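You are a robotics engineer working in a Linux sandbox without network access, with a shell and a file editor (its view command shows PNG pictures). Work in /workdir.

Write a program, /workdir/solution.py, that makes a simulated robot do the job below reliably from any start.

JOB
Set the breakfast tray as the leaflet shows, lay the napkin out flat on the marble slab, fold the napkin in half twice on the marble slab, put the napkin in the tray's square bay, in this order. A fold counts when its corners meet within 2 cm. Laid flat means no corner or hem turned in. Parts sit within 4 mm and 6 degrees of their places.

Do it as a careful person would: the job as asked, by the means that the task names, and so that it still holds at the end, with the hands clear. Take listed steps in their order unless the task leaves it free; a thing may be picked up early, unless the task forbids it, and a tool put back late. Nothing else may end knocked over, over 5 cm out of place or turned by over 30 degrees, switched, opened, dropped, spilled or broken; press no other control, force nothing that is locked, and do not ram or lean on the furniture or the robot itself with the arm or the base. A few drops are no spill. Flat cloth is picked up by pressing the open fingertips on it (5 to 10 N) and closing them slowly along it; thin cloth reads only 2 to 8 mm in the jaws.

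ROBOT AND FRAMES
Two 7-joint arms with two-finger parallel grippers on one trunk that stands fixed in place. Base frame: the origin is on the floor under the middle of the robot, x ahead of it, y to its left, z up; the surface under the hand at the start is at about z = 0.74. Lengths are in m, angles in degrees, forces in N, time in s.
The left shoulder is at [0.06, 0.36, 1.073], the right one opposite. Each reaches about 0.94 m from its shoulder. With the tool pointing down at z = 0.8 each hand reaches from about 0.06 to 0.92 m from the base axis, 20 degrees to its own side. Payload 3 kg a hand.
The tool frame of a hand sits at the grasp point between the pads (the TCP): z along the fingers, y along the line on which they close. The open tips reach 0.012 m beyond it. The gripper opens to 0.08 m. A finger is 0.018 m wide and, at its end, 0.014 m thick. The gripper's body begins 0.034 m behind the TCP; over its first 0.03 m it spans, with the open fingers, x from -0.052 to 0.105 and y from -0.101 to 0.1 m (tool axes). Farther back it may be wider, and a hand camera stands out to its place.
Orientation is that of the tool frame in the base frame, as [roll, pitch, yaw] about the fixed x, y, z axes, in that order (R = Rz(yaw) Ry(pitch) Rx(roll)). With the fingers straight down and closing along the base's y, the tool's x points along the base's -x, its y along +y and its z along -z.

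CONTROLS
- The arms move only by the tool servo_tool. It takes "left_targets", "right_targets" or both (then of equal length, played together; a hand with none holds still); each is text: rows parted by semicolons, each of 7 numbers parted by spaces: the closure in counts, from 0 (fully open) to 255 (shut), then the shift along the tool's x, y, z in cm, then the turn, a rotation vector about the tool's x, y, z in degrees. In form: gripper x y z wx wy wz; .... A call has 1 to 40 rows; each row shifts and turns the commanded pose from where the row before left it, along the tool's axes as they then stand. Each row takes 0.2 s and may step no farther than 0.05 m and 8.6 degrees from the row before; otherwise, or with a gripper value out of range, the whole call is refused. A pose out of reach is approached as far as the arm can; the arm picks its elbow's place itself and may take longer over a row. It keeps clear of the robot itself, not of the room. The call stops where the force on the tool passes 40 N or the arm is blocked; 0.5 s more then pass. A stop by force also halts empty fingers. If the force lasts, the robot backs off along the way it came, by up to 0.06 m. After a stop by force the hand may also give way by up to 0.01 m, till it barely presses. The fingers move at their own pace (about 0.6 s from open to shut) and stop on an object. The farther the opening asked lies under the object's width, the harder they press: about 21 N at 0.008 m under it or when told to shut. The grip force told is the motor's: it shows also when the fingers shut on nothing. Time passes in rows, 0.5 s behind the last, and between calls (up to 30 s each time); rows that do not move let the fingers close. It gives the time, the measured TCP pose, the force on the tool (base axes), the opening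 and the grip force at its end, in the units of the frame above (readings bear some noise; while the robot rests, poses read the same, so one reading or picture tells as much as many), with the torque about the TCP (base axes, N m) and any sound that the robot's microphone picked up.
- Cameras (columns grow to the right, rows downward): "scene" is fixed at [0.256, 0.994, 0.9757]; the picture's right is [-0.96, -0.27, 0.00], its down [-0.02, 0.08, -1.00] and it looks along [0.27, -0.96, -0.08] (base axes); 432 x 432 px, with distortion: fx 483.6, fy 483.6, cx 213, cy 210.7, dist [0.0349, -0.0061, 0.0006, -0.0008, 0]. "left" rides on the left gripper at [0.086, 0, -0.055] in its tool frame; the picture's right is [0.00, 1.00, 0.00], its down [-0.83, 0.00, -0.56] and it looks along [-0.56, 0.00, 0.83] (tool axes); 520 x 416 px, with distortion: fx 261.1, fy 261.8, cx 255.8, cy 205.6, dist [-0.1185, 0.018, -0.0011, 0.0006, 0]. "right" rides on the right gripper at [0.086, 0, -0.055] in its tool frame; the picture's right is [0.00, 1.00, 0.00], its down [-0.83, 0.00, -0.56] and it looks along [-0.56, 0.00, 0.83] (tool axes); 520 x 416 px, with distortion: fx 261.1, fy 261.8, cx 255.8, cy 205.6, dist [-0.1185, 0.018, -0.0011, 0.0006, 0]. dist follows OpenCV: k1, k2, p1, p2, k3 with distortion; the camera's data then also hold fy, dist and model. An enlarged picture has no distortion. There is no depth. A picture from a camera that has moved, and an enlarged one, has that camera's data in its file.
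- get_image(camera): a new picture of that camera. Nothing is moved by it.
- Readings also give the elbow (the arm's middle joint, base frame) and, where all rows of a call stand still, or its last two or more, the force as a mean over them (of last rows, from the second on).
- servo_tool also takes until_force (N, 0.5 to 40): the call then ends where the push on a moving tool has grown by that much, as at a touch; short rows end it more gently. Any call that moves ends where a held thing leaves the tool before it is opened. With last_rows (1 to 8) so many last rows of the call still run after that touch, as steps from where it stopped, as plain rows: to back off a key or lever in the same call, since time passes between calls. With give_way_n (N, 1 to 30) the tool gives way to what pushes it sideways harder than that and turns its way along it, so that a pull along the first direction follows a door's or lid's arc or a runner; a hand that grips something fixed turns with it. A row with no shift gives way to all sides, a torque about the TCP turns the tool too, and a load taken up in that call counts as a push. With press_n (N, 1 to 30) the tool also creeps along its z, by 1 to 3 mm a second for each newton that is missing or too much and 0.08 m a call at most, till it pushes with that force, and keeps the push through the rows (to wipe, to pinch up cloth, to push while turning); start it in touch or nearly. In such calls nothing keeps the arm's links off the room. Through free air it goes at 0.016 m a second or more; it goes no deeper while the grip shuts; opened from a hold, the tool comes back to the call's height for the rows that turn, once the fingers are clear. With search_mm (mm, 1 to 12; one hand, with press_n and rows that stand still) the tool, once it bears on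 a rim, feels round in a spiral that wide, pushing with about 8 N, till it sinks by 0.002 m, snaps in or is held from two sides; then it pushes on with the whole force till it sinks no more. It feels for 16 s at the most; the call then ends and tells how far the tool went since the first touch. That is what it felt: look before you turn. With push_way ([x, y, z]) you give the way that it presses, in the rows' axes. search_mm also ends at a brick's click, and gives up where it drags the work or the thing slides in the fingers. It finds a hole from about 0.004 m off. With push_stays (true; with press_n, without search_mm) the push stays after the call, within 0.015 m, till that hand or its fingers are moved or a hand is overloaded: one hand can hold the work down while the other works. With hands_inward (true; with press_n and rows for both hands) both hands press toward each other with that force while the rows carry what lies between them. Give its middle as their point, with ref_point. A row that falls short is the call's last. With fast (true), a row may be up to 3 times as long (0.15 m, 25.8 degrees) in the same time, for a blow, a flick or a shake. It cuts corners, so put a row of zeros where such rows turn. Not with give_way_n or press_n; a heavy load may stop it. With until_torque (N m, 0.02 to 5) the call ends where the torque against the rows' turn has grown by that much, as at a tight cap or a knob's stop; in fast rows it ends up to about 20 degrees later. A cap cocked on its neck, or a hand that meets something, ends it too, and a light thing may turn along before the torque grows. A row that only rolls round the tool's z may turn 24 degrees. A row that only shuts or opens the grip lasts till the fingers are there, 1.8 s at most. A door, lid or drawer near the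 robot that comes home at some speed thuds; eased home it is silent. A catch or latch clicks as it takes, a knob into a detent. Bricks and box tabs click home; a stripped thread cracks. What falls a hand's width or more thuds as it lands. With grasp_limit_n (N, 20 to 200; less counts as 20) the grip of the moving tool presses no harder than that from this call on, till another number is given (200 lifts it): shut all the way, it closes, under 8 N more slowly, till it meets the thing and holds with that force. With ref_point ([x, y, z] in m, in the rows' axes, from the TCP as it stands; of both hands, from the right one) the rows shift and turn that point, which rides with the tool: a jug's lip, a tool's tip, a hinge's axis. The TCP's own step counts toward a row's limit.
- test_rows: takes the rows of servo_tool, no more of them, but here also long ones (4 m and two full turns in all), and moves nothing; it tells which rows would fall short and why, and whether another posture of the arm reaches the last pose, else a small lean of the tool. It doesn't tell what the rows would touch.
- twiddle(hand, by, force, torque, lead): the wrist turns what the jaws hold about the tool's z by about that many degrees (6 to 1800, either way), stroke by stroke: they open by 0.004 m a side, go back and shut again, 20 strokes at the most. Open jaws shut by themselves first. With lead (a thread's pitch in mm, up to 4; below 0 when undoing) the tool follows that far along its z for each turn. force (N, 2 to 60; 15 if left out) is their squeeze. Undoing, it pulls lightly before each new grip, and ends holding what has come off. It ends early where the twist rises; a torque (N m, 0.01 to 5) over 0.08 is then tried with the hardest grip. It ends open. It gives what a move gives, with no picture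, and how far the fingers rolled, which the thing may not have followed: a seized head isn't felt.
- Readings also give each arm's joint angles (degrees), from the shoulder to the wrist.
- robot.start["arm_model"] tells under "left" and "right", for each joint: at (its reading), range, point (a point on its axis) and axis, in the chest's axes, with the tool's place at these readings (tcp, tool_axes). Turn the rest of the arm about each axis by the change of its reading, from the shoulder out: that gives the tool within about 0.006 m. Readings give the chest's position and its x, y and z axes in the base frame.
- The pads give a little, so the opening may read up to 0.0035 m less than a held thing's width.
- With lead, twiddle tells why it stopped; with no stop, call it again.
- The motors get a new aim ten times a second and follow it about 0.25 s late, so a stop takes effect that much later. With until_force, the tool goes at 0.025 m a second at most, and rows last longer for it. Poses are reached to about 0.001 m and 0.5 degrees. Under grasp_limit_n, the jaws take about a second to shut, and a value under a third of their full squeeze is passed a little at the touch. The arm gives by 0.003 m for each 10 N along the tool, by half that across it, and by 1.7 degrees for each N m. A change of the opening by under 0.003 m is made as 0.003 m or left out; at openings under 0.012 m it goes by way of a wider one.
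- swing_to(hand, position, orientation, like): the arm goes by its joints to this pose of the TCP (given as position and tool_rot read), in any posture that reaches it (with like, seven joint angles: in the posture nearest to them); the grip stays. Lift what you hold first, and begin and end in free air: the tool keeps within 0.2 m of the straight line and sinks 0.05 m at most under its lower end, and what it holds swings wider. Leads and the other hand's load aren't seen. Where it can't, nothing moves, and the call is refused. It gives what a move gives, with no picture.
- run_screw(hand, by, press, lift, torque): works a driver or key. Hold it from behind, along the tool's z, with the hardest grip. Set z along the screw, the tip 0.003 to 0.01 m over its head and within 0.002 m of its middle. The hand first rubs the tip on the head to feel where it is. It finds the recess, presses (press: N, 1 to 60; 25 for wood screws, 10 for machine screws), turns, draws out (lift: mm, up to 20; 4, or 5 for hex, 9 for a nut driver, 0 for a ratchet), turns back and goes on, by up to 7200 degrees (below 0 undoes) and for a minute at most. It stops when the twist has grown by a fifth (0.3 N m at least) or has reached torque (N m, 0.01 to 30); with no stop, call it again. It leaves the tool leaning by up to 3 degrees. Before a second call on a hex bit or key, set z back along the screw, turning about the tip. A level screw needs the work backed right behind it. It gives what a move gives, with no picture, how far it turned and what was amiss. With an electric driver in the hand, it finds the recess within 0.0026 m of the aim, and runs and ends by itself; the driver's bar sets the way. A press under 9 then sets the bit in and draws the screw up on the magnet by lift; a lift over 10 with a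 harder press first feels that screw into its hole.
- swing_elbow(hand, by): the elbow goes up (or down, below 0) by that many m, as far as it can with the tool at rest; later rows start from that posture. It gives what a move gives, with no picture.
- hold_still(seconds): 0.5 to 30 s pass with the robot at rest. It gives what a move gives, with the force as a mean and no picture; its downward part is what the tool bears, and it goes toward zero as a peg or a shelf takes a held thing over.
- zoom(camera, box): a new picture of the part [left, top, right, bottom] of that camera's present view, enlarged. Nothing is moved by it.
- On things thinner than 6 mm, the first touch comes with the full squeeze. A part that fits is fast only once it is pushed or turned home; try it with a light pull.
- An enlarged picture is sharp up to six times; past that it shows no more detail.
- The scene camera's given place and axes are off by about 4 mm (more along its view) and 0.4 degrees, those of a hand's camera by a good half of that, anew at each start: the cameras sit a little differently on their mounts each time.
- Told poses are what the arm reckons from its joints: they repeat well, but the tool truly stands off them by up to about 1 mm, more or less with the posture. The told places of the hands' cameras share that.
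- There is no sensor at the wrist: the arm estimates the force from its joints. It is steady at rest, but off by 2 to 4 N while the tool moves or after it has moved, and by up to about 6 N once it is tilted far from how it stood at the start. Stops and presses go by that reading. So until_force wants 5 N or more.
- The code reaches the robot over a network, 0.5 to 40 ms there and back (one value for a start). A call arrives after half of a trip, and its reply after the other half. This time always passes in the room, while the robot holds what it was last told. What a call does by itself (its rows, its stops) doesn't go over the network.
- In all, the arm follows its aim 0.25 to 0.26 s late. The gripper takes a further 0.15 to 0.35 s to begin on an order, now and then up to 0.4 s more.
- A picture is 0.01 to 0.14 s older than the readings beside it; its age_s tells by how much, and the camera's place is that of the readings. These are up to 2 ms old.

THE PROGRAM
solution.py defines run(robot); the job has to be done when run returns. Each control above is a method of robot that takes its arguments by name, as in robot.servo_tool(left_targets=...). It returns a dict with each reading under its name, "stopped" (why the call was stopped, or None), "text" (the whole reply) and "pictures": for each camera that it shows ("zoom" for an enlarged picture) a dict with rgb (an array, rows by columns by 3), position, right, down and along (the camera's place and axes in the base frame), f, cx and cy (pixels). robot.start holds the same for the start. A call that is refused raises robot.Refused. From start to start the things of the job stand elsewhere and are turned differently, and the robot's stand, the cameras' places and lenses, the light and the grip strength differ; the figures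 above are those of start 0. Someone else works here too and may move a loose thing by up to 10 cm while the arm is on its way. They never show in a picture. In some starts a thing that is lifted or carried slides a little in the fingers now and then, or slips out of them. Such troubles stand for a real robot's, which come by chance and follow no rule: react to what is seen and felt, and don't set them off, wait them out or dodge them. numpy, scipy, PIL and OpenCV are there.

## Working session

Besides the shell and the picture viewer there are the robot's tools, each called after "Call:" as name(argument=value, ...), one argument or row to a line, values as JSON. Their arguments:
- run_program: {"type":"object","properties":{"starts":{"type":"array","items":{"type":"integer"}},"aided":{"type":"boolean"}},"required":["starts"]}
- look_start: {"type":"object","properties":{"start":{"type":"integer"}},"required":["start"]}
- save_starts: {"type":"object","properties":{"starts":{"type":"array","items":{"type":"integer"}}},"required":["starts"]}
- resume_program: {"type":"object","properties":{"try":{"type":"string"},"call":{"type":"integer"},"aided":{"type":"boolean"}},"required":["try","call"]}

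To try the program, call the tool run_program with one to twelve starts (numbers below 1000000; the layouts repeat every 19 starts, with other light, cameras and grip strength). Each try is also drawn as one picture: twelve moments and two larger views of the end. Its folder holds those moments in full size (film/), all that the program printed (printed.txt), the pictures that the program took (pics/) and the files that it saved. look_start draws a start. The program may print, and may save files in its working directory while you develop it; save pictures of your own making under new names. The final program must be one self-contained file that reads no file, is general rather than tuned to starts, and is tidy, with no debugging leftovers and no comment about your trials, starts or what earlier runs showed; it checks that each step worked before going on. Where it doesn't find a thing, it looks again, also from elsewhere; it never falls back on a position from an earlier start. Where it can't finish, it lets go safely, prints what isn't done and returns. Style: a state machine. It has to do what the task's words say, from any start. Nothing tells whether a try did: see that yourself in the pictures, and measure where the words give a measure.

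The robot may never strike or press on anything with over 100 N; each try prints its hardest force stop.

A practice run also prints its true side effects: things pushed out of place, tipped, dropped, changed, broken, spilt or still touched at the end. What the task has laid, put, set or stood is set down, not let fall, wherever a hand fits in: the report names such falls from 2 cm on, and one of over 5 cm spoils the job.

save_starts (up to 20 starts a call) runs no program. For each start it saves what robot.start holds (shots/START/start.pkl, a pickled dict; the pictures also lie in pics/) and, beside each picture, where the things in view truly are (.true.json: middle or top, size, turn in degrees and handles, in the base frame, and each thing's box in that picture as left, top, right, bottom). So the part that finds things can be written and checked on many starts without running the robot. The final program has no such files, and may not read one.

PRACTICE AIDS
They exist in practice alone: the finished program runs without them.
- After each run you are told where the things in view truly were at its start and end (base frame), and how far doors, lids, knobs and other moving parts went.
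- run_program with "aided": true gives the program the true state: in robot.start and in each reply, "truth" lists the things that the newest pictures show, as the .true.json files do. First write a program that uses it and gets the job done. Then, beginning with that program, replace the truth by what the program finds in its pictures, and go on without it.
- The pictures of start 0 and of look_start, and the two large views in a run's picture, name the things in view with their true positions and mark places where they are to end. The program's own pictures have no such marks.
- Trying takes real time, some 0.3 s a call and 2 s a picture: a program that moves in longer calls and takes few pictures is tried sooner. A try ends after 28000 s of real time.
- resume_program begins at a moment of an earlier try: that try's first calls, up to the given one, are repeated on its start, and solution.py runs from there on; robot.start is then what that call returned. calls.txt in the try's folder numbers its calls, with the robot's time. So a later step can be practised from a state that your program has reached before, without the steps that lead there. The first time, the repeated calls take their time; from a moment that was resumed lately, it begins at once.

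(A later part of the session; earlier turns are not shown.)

Call:
run_program(
  starts=[0,1,2,3,4,5,6,7,8,9,10,11],
  aided=true,
)

```text
start 0: the program ran to its end; ended at 46 s after 37 calls; force stops 0; side effects: none; picture: runs/010_start0/film.png
truly, at the start (base frame, m): blue coffee beaker middle [0.46, 0.215, 0.773], turned 96.0 degrees; small honey pot middle [0.704, 0.304, 0.766], turned 170.0 degrees; yellow egg cup middle [0.799, 0.211, 0.763], turned -121.0 degrees; boiled egg middle [0.585, 0.213, 0.767], turned -59.0 degrees; salt shaker middle [0.571, 0.343, 0.769], turned -16.0 degrees; pepper shaker middle [0.379, 0.354, 0.769], turned -150.0 degrees; green butter pot middle [0.323, 0.207, 0.754], turned -157.0 degrees; napkin middle [0.409, -0.063, 0.755], its own corners [[0.443, -0.031, 0.741], [0.498, -0.092, 0.759], [0.437, -0.183, 0.741], [0.303, 0.031, 0.743]], 33% lying open; marble slab top [0.495, -0.06, 0.74], turned 90.0 degrees; tray's square bay top [0.421, -0.406, 0.747], turned -90.0 degrees; wooden egg rest middle [0.46, 0.32, 0.749], turned -90.0 degrees; red feeder roof middle [0.525, 0.5, 0.78], turned 0.0 degrees; breakfast leaflet middle [0.738, -0.061, 0.873], turned -94.0 degrees; fat ball middle [0.355, 0.45, 0.781], turned -90.0 degrees; breakfast tray middle [0.488, -0.406, 0.756], turned -90.0 degrees; fat ball middle [0.355, 0.53, 0.781], turned -90.0 degrees
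truly, at the end (base frame, m): blue coffee beaker middle [0.46, 0.215, 0.773], turned 96.0 degrees; small honey pot middle [0.704, 0.304, 0.766], turned 170.0 degrees; yellow egg cup middle [0.799, 0.211, 0.763], turned -121.0 degrees; boiled egg middle [0.585, 0.213, 0.767], turned -59.0 degrees; salt shaker middle [0.571, 0.343, 0.769], turned -16.0 degrees; pepper shaker middle [0.379, 0.354, 0.769], turned -150.0 degrees; green butter pot middle [0.323, 0.207, 0.754], turned -157.0 degrees; napkin middle [0.409, -0.063, 0.755], its own corners [[0.443, -0.031, 0.741], [0.498, -0.092, 0.759], [0.437, -0.183, 0.741], [0.303, 0.031, 0.743]], 33% lying open; marble slab top [0.495, -0.06, 0.74], turned 90.0 degrees; tray's square bay top [0.421, -0.406, 0.747], turned -90.0 degrees; wooden egg rest middle [0.46, 0.32, 0.749], turned -90.0 degrees; fat ball middle [0.355, 0.45, 0.781], turned -90.0 degrees; red feeder roof middle [0.525, 0.5, 0.78], turned 0.0 degrees; breakfast tray middle [0.488, -0.406, 0.756], turned -90.0 degrees; fat ball middle [0.355, 0.53, 0.781], turned -90.0 degrees; level float middle [0.44, -0.605, 0.785], turned -90.0 degrees

start 1: the program ran to its end; ended at 45 s after 37 calls; force stops 0; side effects: none; picture: runs/010_start1/film.png
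truly, at the start (base frame, m): blue coffee beaker middle [0.672, 0.2, 0.773], turned -5.0 degrees; small honey pot middle [0.672, 0.307, 0.766], turned 75.0 degrees; yellow egg cup middle [0.588, 0.185, 0.763], turned -89.0 degrees; boiled egg middle [0.45, 0.362, 0.767], turned 161.0 degrees; salt shaker middle [0.512, 0.217, 0.769], turned 134.0 degrees; pepper shaker middle [0.744, 0.307, 0.769], turned 138.0 degrees; green butter pot middle [0.451, 0.226, 0.754], turned -135.0 degrees; napkin middle [0.537, -0.094, 0.753], its own corners [[0.565, -0.07, 0.74], [0.629, -0.139, 0.75], [0.541, -0.24, 0.741], [0.404, -0.033, 0.742]], 35% lying open; marble slab top [0.595, -0.06, 0.74], turned 90.0 degrees; tray's square bay top [0.521, -0.406, 0.747], turned -90.0 degrees; breakfast tray middle [0.588, -0.406, 0.756], turned -90.0 degrees; wooden egg rest middle [0.56, 0.32, 0.749], turned -90.0 degrees; cork stopper middle [0.615, -0.603, 0.765], turned -90.0 degrees; level float middle [0.54, -0.605, 0.785], turned -90.0 degrees; breakfast leaflet middle [0.821, -0.058, 0.873], turned -88.0 degrees; clear sight tube middle [0.685, -0.605, 0.774], turned -90.0 degrees
truly, at the end (base frame, m): blue coffee beaker middle [0.672, 0.2, 0.773], turned -5.0 degrees; small honey pot middle [0.672, 0.307, 0.766], turned 75.0 degrees; yellow egg cup middle [0.588, 0.185, 0.763], turned -89.0 degrees; boiled egg middle [0.45, 0.362, 0.767], turned 161.0 degrees; salt shaker middle [0.512, 0.217, 0.769], turned 134.0 degrees; pepper shaker middle [0.744, 0.307, 0.769], turned 138.0 degrees; green butter pot middle [0.451, 0.226, 0.754], turned -135.0 degrees; napkin middle [0.537, -0.094, 0.753], its own corners [[0.565, -0.07, 0.74], [0.629, -0.139, 0.75], [0.541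, -0.24, 0.741], [0.404, -0.033, 0.742]], 35% lying open; marble slab top [0.595, -0.06, 0.74], turned 90.0 degrees; tray's square bay top [0.521, -0.406, 0.747], turned -90.0 degrees; wooden egg rest middle [0.56, 0.32, 0.749], turned -90.0 degrees; fat ball middle [0.455, 0.45, 0.781], turned -90.0 degrees; red feeder roof middle [0.625, 0.5, 0.78], turned 0.0 degrees; fat ball middle [0.455, 0.53, 0.781], turned -90.0 degrees; slotted plant pot middle [0.455, -0.61, 0.771], turned -90.0 degrees; breakfast tray middle [0.588, -0.406, 0.756], turned -90.0 degrees

start 2: the program ran to its end; ended at 44 s after 37 calls; force stops 0; side effects: none; picture: runs/010_start2/film.png
truly, at the start (base frame, m): blue coffee beaker middle [0.672, 0.186, 0.773], turned 3.0 degrees; small honey pot middle [0.627, 0.346, 0.766], turned 31.0 degrees; yellow egg cup middle [0.807, 0.224, 0.763], turned 154.0 degrees; boiled egg middle [0.515, 0.178, 0.767], turned 150.0 degrees; salt shaker middle [0.61, 0.202, 0.769], turned -177.0 degrees; pepper shaker middle [0.435, 0.189, 0.769], turned -88.0 degrees; green butter pot middle [0.377, 0.278, 0.754], turned 22.0 degrees; napkin middle [0.513, -0.109, 0.757], its own corners [[0.552, -0.064, 0.741], [0.596, -0.12, 0.759], [0.563, -0.176, 0.749], [0.392, -0.033, 0.741]], 31% lying open; marble slab top [0.545, -0.06, 0.74], turned 90.0 degrees; tray's square bay top [0.471, -0.406, 0.747], turned -90.0 degrees; wooden egg rest middle [0.51, 0.32, 0.749], turned -90.0 degrees; breakfast tray middle [0.538, -0.406, 0.756], turned -90.0 degrees; fat ball middle [0.405, 0.45, 0.781], turned -90.0 degrees; red feeder roof middle [0.575, 0.5, 0.78], turned 0.0 degrees; fat ball middle [0.405, 0.53, 0.781], turned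 -90.0 degrees; level float middle [0.49, -0.605, 0.785], turned -90.0 degrees
truly, at the end (base frame, m): blue coffee beaker middle [0.672, 0.186, 0.773], turned 3.0 degrees; small honey pot middle [0.627, 0.346, 0.766], turned 31.0 degrees; yellow egg cup middle [0.807, 0.224, 0.763], turned 154.0 degrees; boiled egg middle [0.515, 0.178, 0.767], turned 150.0 degrees; salt shaker middle [0.61, 0.202, 0.769], turned -177.0 degrees; pepper shaker middle [0.435, 0.189, 0.769], turned -88.0 degrees; green butter pot middle [0.377, 0.278, 0.754], turned 22.0 degrees; napkin middle [0.513, -0.109, 0.757], its own corners [[0.552, -0.064, 0.741], [0.596, -0.12, 0.759], [0.563, -0.176, 0.749], [0.392, -0.033, 0.741]], 31% lying open; marble slab top [0.545, -0.06, 0.74], turned 90.0 degrees; tray's square bay top [0.471, -0.406, 0.747], turned -90.0 degrees; wooden egg rest middle [0.51, 0.32, 0.749], turned -90.0 degrees; fat ball middle [0.405, 0.45, 0.781], turned -90.0 degrees; red feeder roof middle [0.575, 0.5, 0.78], turned 0.0 degrees; breakfast tray middle [0.538, -0.406, 0.756], turned -90.0 degrees; slotted plant pot middle [0.405, -0.61, 0.771], turned -90.0 degrees; level float middle [0.49, -0.605, 0.785], turned -90.0 degrees

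start 3: the program ran to its end; ended at 46 s after 37 calls; force stops 0; side effects: none; picture: runs/010_start3/film.png
truly, at the start (base frame, m): blue coffee beaker middle [0.788, 0.339, 0.773], turned 45.0 degrees; small honey pot middle [0.689, 0.232, 0.766], turned 94.0 degrees; yellow egg cup middle [0.587, 0.296, 0.763], turned -83.0 degrees; boiled egg middle [0.428, 0.276, 0.767], turned 45.0 degrees; salt shaker middle [0.414, 0.415, 0.769], turned 1.0 degrees; pepper shaker middle [0.497, 0.419, 0.769], turned -18.0 degrees; green butter pot middle [0.529, 0.227, 0.754], turned 25.0 degrees; napkin middle [0.565, 0.051, 0.757], its own corners [[0.599, 0.079, 0.74], [0.652, 0.034, 0.771], [0.554, -0.026, 0.741], [0.473, 0.147, 0.742]], 33% lying open; marble slab top [0.595, -0.01, 0.74], turned 90.0 degrees; tray's square bay top [0.521, -0.356, 0.747], turned -90.0 degrees; breakfast tray middle [0.588, -0.356, 0.756], turned -90.0 degrees; wooden egg rest middle [0.56, 0.37, 0.749], turned -90.0 degrees; fat ball middle [0.455, 0.5, 0.781], turned -90.0 degrees; breakfast leaflet middle [0.854, -0.005, 0.873], turned -91.0 degrees; red feeder roof middle [0.625, 0.55, 0.78], turned 0.0 degrees; fat ball middle [0.455, 0.58, 0.781], turned -90.0 degrees
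truly, at the end (base frame, m): blue coffee beaker middle [0.788, 0.339, 0.773], turned 45.0 degrees; small honey pot middle [0.689, 0.232, 0.766], turned 94.0 degrees; yellow egg cup middle [0.587, 0.296, 0.763], turned -83.0 degrees; boiled egg middle [0.428, 0.276, 0.767], turned 45.0 degrees; salt shaker middle [0.414, 0.415, 0.769], turned 1.0 degrees; pepper shaker middle [0.497, 0.419, 0.769], turned -18.0 degrees; green butter pot middle [0.529, 0.227, 0.754], turned 25.0 degrees; napkin middle [0.565, 0.051, 0.757], its own corners [[0.599, 0.079, 0.74], [0.652, 0.034, 0.771], [0.554, -0.026, 0.741], [0.473, 0.147, 0.742]], 33% lying open; marble slab top [0.595, -0.01, 0.74], turned 90.0 degrees; tray's square bay top [0.521, -0.356, 0.747], turned -90.0 degrees; wooden egg rest middle [0.56, 0.37, 0.749], turned -90.0 degrees; fat ball middle [0.455, 0.5, 0.781], turned -90.0 degrees; red feeder roof middle [0.625, 0.55, 0.78], turned 0.0 degrees; slotted plant pot middle [0.455, -0.56, 0.771], turned -90.0 degrees; level float middle [0.54, -0.555, 0.785], turned -90.0 degrees; fat ball middle [0.455, 0.58, 0.781], turned -90.0 degrees

start 4: the program ran to its end; ended at 45 s after 37 calls; force stops 0; side effects: none; picture: runs/010_start4/film.png
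truly, at the start (base frame, m): blue coffee beaker middle [0.742, 0.414, 0.773], turned -73.0 degrees; small honey pot middle [0.644, 0.435, 0.766], turned 94.0 degrees; yellow egg cup middle [0.421, 0.345, 0.763], turned 30.0 degrees; boiled egg middle [0.739, 0.501, 0.767], turned 53.0 degrees; salt shaker middle [0.387, 0.495, 0.769], turned -3.0 degrees; pepper shaker middle [0.602, 0.37, 0.769], turned 33.0 degrees; green butter pot middle [0.365, 0.44, 0.754], turned 70.0 degrees; napkin middle [0.522, 0.062, 0.757], its own corners [[0.542, 0.096, 0.741], [0.621, 0.05, 0.767], [0.554, -0.043, 0.741], [0.385, 0.116, 0.741]], 37% lying open; tray's square bay top [0.471, -0.256, 0.747], turned -90.0 degrees; wooden egg rest middle [0.51, 0.47, 0.749], turned -90.0 degrees; fat ball middle [0.405, 0.6, 0.781], turned -90.0 degrees; breakfast tray middle [0.538, -0.256, 0.756], turned -90.0 degrees
truly, at the end (base frame, m): blue coffee beaker middle [0.742, 0.414, 0.773], turned -73.0 degrees; small honey pot middle [0.644, 0.435, 0.766], turned 94.0 degrees; yellow egg cup middle [0.421, 0.345, 0.763], turned 30.0 degrees; boiled egg middle [0.739, 0.501, 0.767], turned 53.0 degrees; salt shaker middle [0.387, 0.495, 0.769], turned -3.0 degrees; pepper shaker middle [0.602, 0.37, 0.769], turned 33.0 degrees; green butter pot middle [0.365, 0.44, 0.754], turned 70.0 degrees; napkin middle [0.522, 0.062, 0.757], its own corners [[0.542, 0.096, 0.741], [0.621, 0.05, 0.767], [0.554, -0.043, 0.741], [0.385, 0.116, 0.741]], 37% lying open; marble slab top [0.545, 0.09, 0.74], turned 90.0 degrees; tray's square bay top [0.471, -0.256, 0.747], turned -90.0 degrees; wooden egg rest middle [0.51, 0.47, 0.749], turned -90.0 degrees; slotted plant pot middle [0.405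, -0.46, 0.771], turned -90.0 degrees; level float middle [0.49, -0.455, 0.785], turned -90.0 degrees; fat ball middle [0.405, 0.6, 0.781], turned -90.0 degrees; red feeder roof middle [0.575, 0.65, 0.78], turned 0.0 degrees; slotted plant pot middle [0.405, -0.543, 0.771], turned -90.0 degrees

start 5: the program ran to its end; ended at 47 s after 37 calls; force stops 0; side effects: none; picture: runs/010_start5/film.png
truly, at the start (base frame, m): blue coffee beaker middle [0.81, 0.248, 0.773], turned 38.0 degrees; small honey pot middle [0.751, 0.333, 0.766], turned -120.0 degrees; yellow egg cup middle [0.634, 0.227, 0.763], turned -93.0 degrees; boiled egg middle [0.71, 0.234, 0.767], turned -140.0 degrees; salt shaker middle [0.544, 0.224, 0.769], turned 178.0 degrees; pepper shaker middle [0.489, 0.233, 0.769], turned -145.0 degrees; napkin middle [0.638, -0.044, 0.756], its own corners [[0.654, -0.016, 0.741], [0.733, -0.039, 0.743], [0.705, -0.144, 0.742], [0.497, 0.008, 0.741]], 34% lying open; marble slab top [0.645, -0.06, 0.74], turned 90.0 degrees; tray's square bay top [0.571, -0.406, 0.747], turned -90.0 degrees; short roof peg middle [0.5, 0.697, 0.767], turned -90.0 degrees; short roof peg middle [0.545, 0.697, 0.767], turned -90.0 degrees; fat ball middle [0.505, 0.61, 0.781], turned -90.0 degrees; fat ball middle [0.505, 0.53, 0.781], turned -90.0 degrees; joinery board middle [0.63, 0.775, 0.759], turned -90.0 degrees; feeder floor middle [0.685, 0.775, 0.776], turned -90.0 degrees; fat ball middle [0.505, 0.45, 0.781], turned -90.0 degrees
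truly, at the end (base frame, m): blue coffee beaker middle [0.81, 0.248, 0.773], turned 38.0 degrees; small honey pot middle [0.751, 0.333, 0.766], turned -120.0 degrees; yellow egg cup middle [0.634, 0.227, 0.763], turned -93.0 degrees; boiled egg middle [0.71, 0.234, 0.767], turned -140.0 degrees; salt shaker middle [0.544, 0.224, 0.769], turned 178.0 degrees; pepper shaker middle [0.489, 0.233, 0.769], turned -145.0 degrees; green butter pot middle [0.444, 0.177, 0.754], turned 81.0 degrees; napkin middle [0.638, -0.044, 0.756], its own corners [[0.654, -0.016, 0.741], [0.733, -0.039, 0.743], [0.705, -0.144, 0.742], [0.497, 0.008, 0.741]], 34% lying open; marble slab top [0.645, -0.06, 0.74], turned 90.0 degrees; tray's square bay top [0.571, -0.406, 0.747], turned -90.0 degrees; wooden egg rest middle [0.61, 0.32, 0.749], turned -90.0 degrees; fat ball middle [0.505, 0.45, 0.781], turned -90.0 degrees; red feeder roof middle [0.675, 0.5, 0.78], turned 0.0 degrees; slotted plant pot middle [0.505, -0.61, 0.771], turned -90.0 degrees; level float middle [0.59, -0.605, 0.785], turned -90.0 degrees; breakfast tray middle [0.638, -0.406, 0.756], turned -90.0 degrees

start 6: the program ran to its end; ended at 49 s after 37 calls; force stops 0; side effects: none; picture: runs/010_start6/film.png
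truly, at the start (base frame, m): blue coffee beaker middle [0.737, 0.303, 0.773], turned 149.0 degrees; small honey pot middle [0.827, 0.339, 0.766], turned 22.0 degrees; yellow egg cup middle [0.624, 0.276, 0.763], turned 163.0 degrees; boiled egg middle [0.533, 0.246, 0.767], turned 13.0 degrees; salt shaker middle [0.69, 0.406, 0.769], turned -18.0 degrees; pepper shaker middle [0.488, 0.316, 0.769], turned 83.0 degrees; green butter pot middle [0.478, 0.37, 0.754], turned 176.0 degrees; napkin middle [0.621, -0.012, 0.755], its own corners [[0.653, 0.0, 0.741], [0.675, -0.08, 0.741], [0.563, -0.175, 0.741], [0.544, 0.111, 0.741]], 40% lying open; marble slab top [0.645, -0.01, 0.74], turned 90.0 degrees; tray's square bay top [0.571, -0.356, 0.747], turned -90.0 degrees; fat ball middle [0.505, 0.66, 0.781], turned -90.0 degrees; fat ball middle [0.505, 0.58, 0.781], turned -90.0 degrees; breakfast tray middle [0.638, -0.356, 0.756], turned -90.0 degrees; short roof peg middle [0.5, 0.747, 0.767], turned -90.0 degrees; short roof peg middle [0.545, 0.747, 0.767], turned -90.0 degrees; fat ball middle [0.505, 0.5, 0.781], turned -90.0 degrees
truly, at the end (base frame, m): blue coffee beaker middle [0.737, 0.303, 0.773], turned 149.0 degrees; small honey pot middle [0.827, 0.339, 0.766], turned 22.0 degrees; yellow egg cup middle [0.624, 0.276, 0.763], turned 163.0 degrees; boiled egg middle [0.533, 0.246, 0.767], turned 13.0 degrees; salt shaker middle [0.69, 0.406, 0.769], turned -18.0 degrees; pepper shaker middle [0.488, 0.316, 0.769], turned 83.0 degrees; green butter pot middle [0.478, 0.37, 0.754], turned 176.0 degrees; napkin middle [0.621, -0.012, 0.755], its own corners [[0.653, 0.0, 0.741], [0.675, -0.08, 0.741], [0.563, -0.175, 0.741], [0.544, 0.111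, 0.741]], 40% lying open; marble slab top [0.645, -0.01, 0.74], turned 90.0 degrees; tray's square bay top [0.571, -0.356, 0.747], turned -90.0 degrees; wooden egg rest middle [0.61, 0.37, 0.749], turned -90.0 degrees; fat ball middle [0.505, 0.5, 0.781], turned -90.0 degrees; red feeder roof middle [0.675, 0.55, 0.78], turned 0.0 degrees; slotted plant pot middle [0.505, -0.56, 0.771], turned -90.0 degrees; fat ball middle [0.505, 0.58, 0.781], turned -90.0 degrees; level float middle [0.59, -0.555, 0.785], turned -90.0 degrees

start 7: the program ran to its end; ended at 46 s after 37 calls; force stops 0; side effects: none; picture: runs/010_start7/film.png
truly, at the start (base frame, m): blue coffee beaker middle [0.793, 0.245, 0.773], turned 3.0 degrees; small honey pot middle [0.454, 0.31, 0.766], turned 166.0 degrees; yellow egg cup middle [0.704, 0.205, 0.763], turned 140.0 degrees; boiled egg middle [0.671, 0.292, 0.767], turned -22.0 degrees; salt shaker middle [0.493, 0.371, 0.769], turned 16.0 degrees; pepper shaker middle [0.427, 0.217, 0.769], turned 45.0 degrees; green butter pot middle [0.591, 0.216, 0.754], turned 87.0 degrees; napkin middle [0.581, -0.077, 0.755], its own corners [[0.612, -0.044, 0.741], [0.671, -0.105, 0.741], [0.61, -0.187, 0.744], [0.451, 0.006, 0.741]], 36% lying open; marble slab top [0.595, -0.06, 0.74], turned 90.0 degrees; tray's square bay top [0.521, -0.406, 0.747], turned -90.0 degrees; wooden egg rest middle [0.56, 0.32, 0.749], turned -90.0 degrees; breakfast tray middle [0.588, -0.406, 0.756], turned -90.0 degrees; fat ball middle [0.455, 0.45, 0.781], turned -90.0 degrees; red feeder roof middle [0.625, 0.5, 0.78], turned 0.0 degrees; fat ball middle [0.455, 0.53, 0.781], turned -90.0 degrees; cork stopper middle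 [0.615, -0.603, 0.765], turned -90.0 degrees
truly, at the end (base frame, m): blue coffee beaker middle [0.793, 0.245, 0.773], turned 3.0 degrees; small honey pot middle [0.454, 0.31, 0.766], turned 166.0 degrees; yellow egg cup middle [0.704, 0.205, 0.763], turned 140.0 degrees; boiled egg middle [0.671, 0.292, 0.767], turned -22.0 degrees; salt shaker middle [0.493, 0.371, 0.769], turned 16.0 degrees; pepper shaker middle [0.427, 0.217, 0.769], turned 45.0 degrees; green butter pot middle [0.591, 0.216, 0.754], turned 87.0 degrees; napkin middle [0.581, -0.077, 0.755], its own corners [[0.612, -0.044, 0.741], [0.671, -0.105, 0.741], [0.61, -0.187, 0.744], [0.451, 0.006, 0.741]], 36% lying open; marble slab top [0.595, -0.06, 0.74], turned 90.0 degrees; tray's square bay top [0.521, -0.406, 0.747], turned -90.0 degrees; wooden egg rest middle [0.56, 0.32, 0.749], turned -90.0 degrees; fat ball middle [0.455, 0.45, 0.781], turned -90.0 degrees; red feeder roof middle [0.625, 0.5, 0.78], turned 0.0 degrees; fat ball middle [0.455, 0.53, 0.781], turned -90.0 degrees; slotted plant pot middle [0.455, -0.61, 0.771], turned -90.0 degrees; breakfast tray middle [0.588, -0.406, 0.756], turned -90.0 degrees

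start 8: the program ran to its end; ended at 46 s after 37 calls; force stops 0; side effects: none; picture: runs/010_start8/film.png
truly, at the start (base frame, m): blue coffee beaker middle [0.757, 0.23, 0.773], turned 67.0 degrees; small honey pot middle [0.475, 0.257, 0.766], turned -92.0 degrees; yellow egg cup middle [0.727, 0.346, 0.763], turned -162.0 degrees; boiled egg middle [0.647, 0.236, 0.767], turned 109.0 degrees; salt shaker middle [0.576, 0.249, 0.769], turned 47.0 degrees; pepper shaker middle [0.534, 0.413, 0.769], turned -35.0 degrees; green butter pot middle [0.467, 0.365, 0.754], turned -56.0 degrees; napkin middle [0.64, -0.015, 0.755], its own corners [[0.679, 0.011, 0.741], [0.732, -0.07, 0.762], [0.636, -0.119, 0.741], [0.548, 0.088, 0.741]], 36% lying open; marble slab top [0.645, -0.01, 0.74], turned 90.0 degrees; tray's square bay top [0.571, -0.356, 0.747], turned -90.0 degrees; wooden egg rest middle [0.61, 0.37, 0.749], turned -90.0 degrees; fat ball middle [0.505, 0.5, 0.781], turned -90.0 degrees; breakfast tray middle [0.638, -0.356, 0.756], turned -90.0 degrees; red feeder roof middle [0.675, 0.55, 0.78], turned 0.0 degrees; fat ball middle [0.505, 0.58, 0.781], turned -90.0 degrees; breakfast leaflet middle [0.93, 0.024, 0.873], turned -89.0 degrees
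truly, at the end (base frame, m): blue coffee beaker middle [0.757, 0.23, 0.773], turned 67.0 degrees; small honey pot middle [0.475, 0.257, 0.766], turned -92.0 degrees; yellow egg cup middle [0.727, 0.346, 0.763], turned -162.0 degrees; boiled egg middle [0.647, 0.236, 0.767], turned 109.0 degrees; salt shaker middle [0.576, 0.249, 0.769], turned 47.0 degrees; pepper shaker middle [0.534, 0.413, 0.769], turned -35.0 degrees; green butter pot middle [0.467, 0.365, 0.754], turned -56.0 degrees; napkin middle [0.64, -0.015, 0.755], its own corners [[0.679, 0.011, 0.741], [0.732, -0.07, 0.762], [0.636, -0.119, 0.741], [0.548, 0.088, 0.741]], 36% lying open; marble slab top [0.645, -0.01, 0.74], turned 90.0 degrees; tray's square bay top [0.571, -0.356, 0.747], turned -90.0 degrees; wooden egg rest middle [0.61, 0.37, 0.749], turned -90.0 degrees; fat ball middle [0.505, 0.5, 0.781], turned -90.0 degrees; red feeder roof middle [0.675, 0.55, 0.78], turned 0.0 degrees; slotted plant pot middle [0.505, -0.56, 0.771], turned -90.0 degrees; fat ball middle [0.505, 0.58, 0.781], turned -90.0 degrees; level float middle [0.59, -0.555, 0.785], turned -90.0 degrees

start 9: the program ran to its end; ended at 44 s after 37 calls; force stops 0; side effects: none; picture: runs/010_start9/film.png
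truly, at the start (base frame, m): blue coffee beaker middle [0.734, 0.238, 0.773], turned 49.0 degrees; small honey pot middle [0.582, 0.312, 0.766], turned -177.0 degrees; yellow egg cup middle [0.604, 0.179, 0.763], turned 91.0 degrees; boiled egg middle [0.411, 0.304, 0.767], turned 22.0 degrees; salt shaker middle [0.406, 0.202, 0.769], turned -168.0 degrees; pepper shaker middle [0.337, 0.308, 0.769], turned 6.0 degrees; green butter pot middle [0.339, 0.187, 0.754], turned -107.0 degrees; napkin middle [0.444, -0.107, 0.754], its own corners [[0.47, -0.067, 0.741], [0.533, -0.132, 0.742], [0.438, -0.238, 0.741], [0.295, -0.041, 0.741]], 40% lying open; marble slab top [0.495, -0.06, 0.74], turned 90.0 degrees; tray's square bay top [0.421, -0.406, 0.747], turned -90.0 degrees; breakfast tray middle [0.488, -0.406, 0.756], turned -90.0 degrees; breakfast leaflet middle [0.764, -0.063, 0.873], turned -86.0 degrees; wooden egg rest middle [0.46, 0.32, 0.749], turned -90.0 degrees; red feeder roof middle [0.525, 0.5, 0.78], turned 0.0 degrees
truly, at the end (base frame, m): blue coffee beaker middle [0.734, 0.238, 0.773], turned 49.0 degrees; small honey pot middle [0.582, 0.312, 0.766], turned -177.0 degrees; yellow egg cup middle [0.604, 0.179, 0.763], turned 91.0 degrees; boiled egg middle [0.411, 0.304, 0.767], turned 22.0 degrees; salt shaker middle [0.406, 0.202, 0.769], turned -168.0 degrees; pepper shaker middle [0.337, 0.308, 0.769], turned 6.0 degrees; green butter pot middle [0.339, 0.187, 0.754], turned -107.0 degrees; napkin middle [0.444, -0.107, 0.754], its own corners [[0.47, -0.067, 0.741], [0.533, -0.132, 0.742], [0.438, -0.238, 0.741], [0.295, -0.041, 0.741]], 40% lying open; marble slab top [0.495, -0.06, 0.74], turned 90.0 degrees; tray's square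 bay top [0.421, -0.406, 0.747], turned -90.0 degrees; wooden egg rest middle [0.46, 0.32, 0.749], turned -90.0 degrees; fat ball middle [0.355, 0.45, 0.781], turned -90.0 degrees; red feeder roof middle [0.525, 0.5, 0.78], turned 0.0 degrees; breakfast tray middle [0.488, -0.406, 0.756], turned -90.0 degrees; fat ball middle [0.355, 0.53, 0.781], turned -90.0 degrees; level float middle [0.44, -0.605, 0.785], turned -90.0 degrees

start 10: the program ran to its end; ended at 46 s after 37 calls; force stops 0; side effects: none; picture: runs/010_start10/film.png
truly, at the start (base frame, m): blue coffee beaker middle [0.683, 0.288, 0.773], turned -123.0 degrees; small honey pot middle [0.837, 0.403, 0.766], turned -150.0 degrees; yellow egg cup middle [0.565, 0.287, 0.763], turned -112.0 degrees; boiled egg middle [0.578, 0.421, 0.772], turned -108.0 degrees; salt shaker middle [0.663, 0.413, 0.769], turned 47.0 degrees; pepper shaker middle [0.763, 0.352, 0.769], turned 172.0 degrees; green butter pot middle [0.411, 0.303, 0.754], turned -161.0 degrees; napkin middle [0.606, 0.014, 0.755], its own corners [[0.626, 0.041, 0.741], [0.688, -0.016, 0.741], [0.604, -0.111, 0.741], [0.472, 0.086, 0.741]], 37% lying open; marble slab top [0.595, 0.04, 0.74], turned 90.0 degrees; tray's square bay top [0.521, -0.306, 0.747], turned -90.0 degrees; breakfast tray middle [0.588, -0.306, 0.756], turned -90.0 degrees; wooden egg rest middle [0.578, 0.421, 0.749], turned -108.0 degrees; fat ball middle [0.455, 0.55, 0.781], turned -90.0 degrees; red feeder roof middle [0.625, 0.6, 0.78], turned 0.0 degrees; cork stopper middle [0.615, -0.503, 0.765], turned -90.0 degrees; clear sight tube middle [0.685, -0.505, 0.774], turned -90.0 degrees
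truly, at the end (base frame, m): blue coffee beaker middle [0.683, 0.288, 0.773], turned -123.0 degrees; small honey pot middle [0.837, 0.403, 0.766], turned -150.0 degrees; yellow egg cup middle [0.565, 0.287, 0.763], turned -112.0 degrees; boiled egg middle [0.578, 0.421, 0.772], turned -108.0 degrees; salt shaker middle [0.663, 0.413, 0.769], turned 47.0 degrees; pepper shaker middle [0.763, 0.352, 0.769], turned 172.0 degrees; green butter pot middle [0.411, 0.303, 0.754], turned -161.0 degrees; napkin middle [0.606, 0.014, 0.755], its own corners [[0.626, 0.041, 0.741], [0.688, -0.016, 0.741], [0.604, -0.111, 0.741], [0.472, 0.086, 0.741]], 37% lying open; marble slab top [0.595, 0.04, 0.74], turned 90.0 degrees; tray's square bay top [0.521, -0.306, 0.747], turned -90.0 degrees; wooden egg rest middle [0.578, 0.421, 0.749], turned -108.0 degrees; fat ball middle [0.455, 0.55, 0.781], turned -90.0 degrees; slotted plant pot middle [0.455, -0.51, 0.771], turned -90.0 degrees; red feeder roof middle [0.625, 0.6, 0.78], turned 0.0 degrees; level float middle [0.54, -0.505, 0.785], turned -90.0 degrees; slotted plant pot middle [0.455, -0.593, 0.771], turned -90.0 degrees

start 11: the program ran to its end; ended at 46 s after 37 calls; force stops 0; side effects: none; picture: runs/010_start11/film.png
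truly, at the start (base frame, m): blue coffee beaker middle [0.659, 0.195, 0.773], turned -113.0 degrees; small honey pot middle [0.793, 0.238, 0.766], turned 173.0 degrees; yellow egg cup middle [0.545, 0.133, 0.763], turned 20.0 degrees; boiled egg middle [0.455, 0.139, 0.767], turned -95.0 degrees; salt shaker middle [0.344, 0.288, 0.769], turned -51.0 degrees; pepper shaker middle [0.437, 0.24, 0.769], turned -164.0 degrees; green butter pot middle [0.372, 0.205, 0.754], turned -31.0 degrees; napkin middle [0.489, -0.18, 0.757], its own corners [[0.507, -0.141, 0.741], [0.588, -0.185, 0.768], [0.512, -0.279, 0.741], [0.342, -0.117, 0.741]], 36% lying open; marble slab top [0.545, -0.11, 0.74], turned 90.0 degrees; tray's square bay top [0.471, -0.456, 0.747], turned -90.0 degrees; breakfast tray middle [0.538, -0.456, 0.756], turned -90.0 degrees; wooden egg rest middle [0.51, 0.27, 0.749], turned -90.0 degrees; breakfast leaflet middle [0.834, -0.031, 0.873], turned -91.0 degrees; red feeder roof middle [0.575, 0.45, 0.78], turned 0.0 degrees; level float middle [0.49, -0.655, 0.785], turned -90.0 degrees; slotted plant pot middle [0.405, -0.66, 0.771], turned -90.0 degrees
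truly, at the end (base frame, m): blue coffee beaker middle [0.659, 0.195, 0.773], turned -113.0 degrees; small honey pot middle [0.793, 0.238, 0.766], turned 173.0 degrees; yellow egg cup middle [0.545, 0.133, 0.763], turned 20.0 degrees; boiled egg middle [0.455, 0.139, 0.767], turned -95.0 degrees; salt shaker middle [0.344, 0.288, 0.769], turned -51.0 degrees; pepper shaker middle [0.437, 0.24, 0.769], turned -164.0 degrees; green butter pot middle [0.372, 0.205, 0.754], turned -31.0 degrees; napkin middle [0.489, -0.18, 0.757], its own corners [[0.507, -0.141, 0.741], [0.588, -0.185, 0.768], [0.512, -0.279, 0.741], [0.342, -0.117, 0.741]], 36% lying open; marble slab top [0.545, -0.11, 0.74], turned 90.0 degrees; tray's square bay top [0.471, -0.456, 0.747], turned -90.0 degrees; wooden egg rest middle [0.51, 0.27, 0.749], turned -90.0 degrees; fat ball middle [0.405, 0.4, 0.781], turned -90.0 degrees; red feeder roof middle [0.575, 0.45, 0.78], turned 0.0 degrees; breakfast tray middle [0.538, -0.456, 0.756], turned -90.0 degrees; slotted plant pot middle [0.405, -0.66, 0.771], turned -90.0 degrees; level float middle [0.49, -0.655, 0.785], turned -90.0 degrees
```

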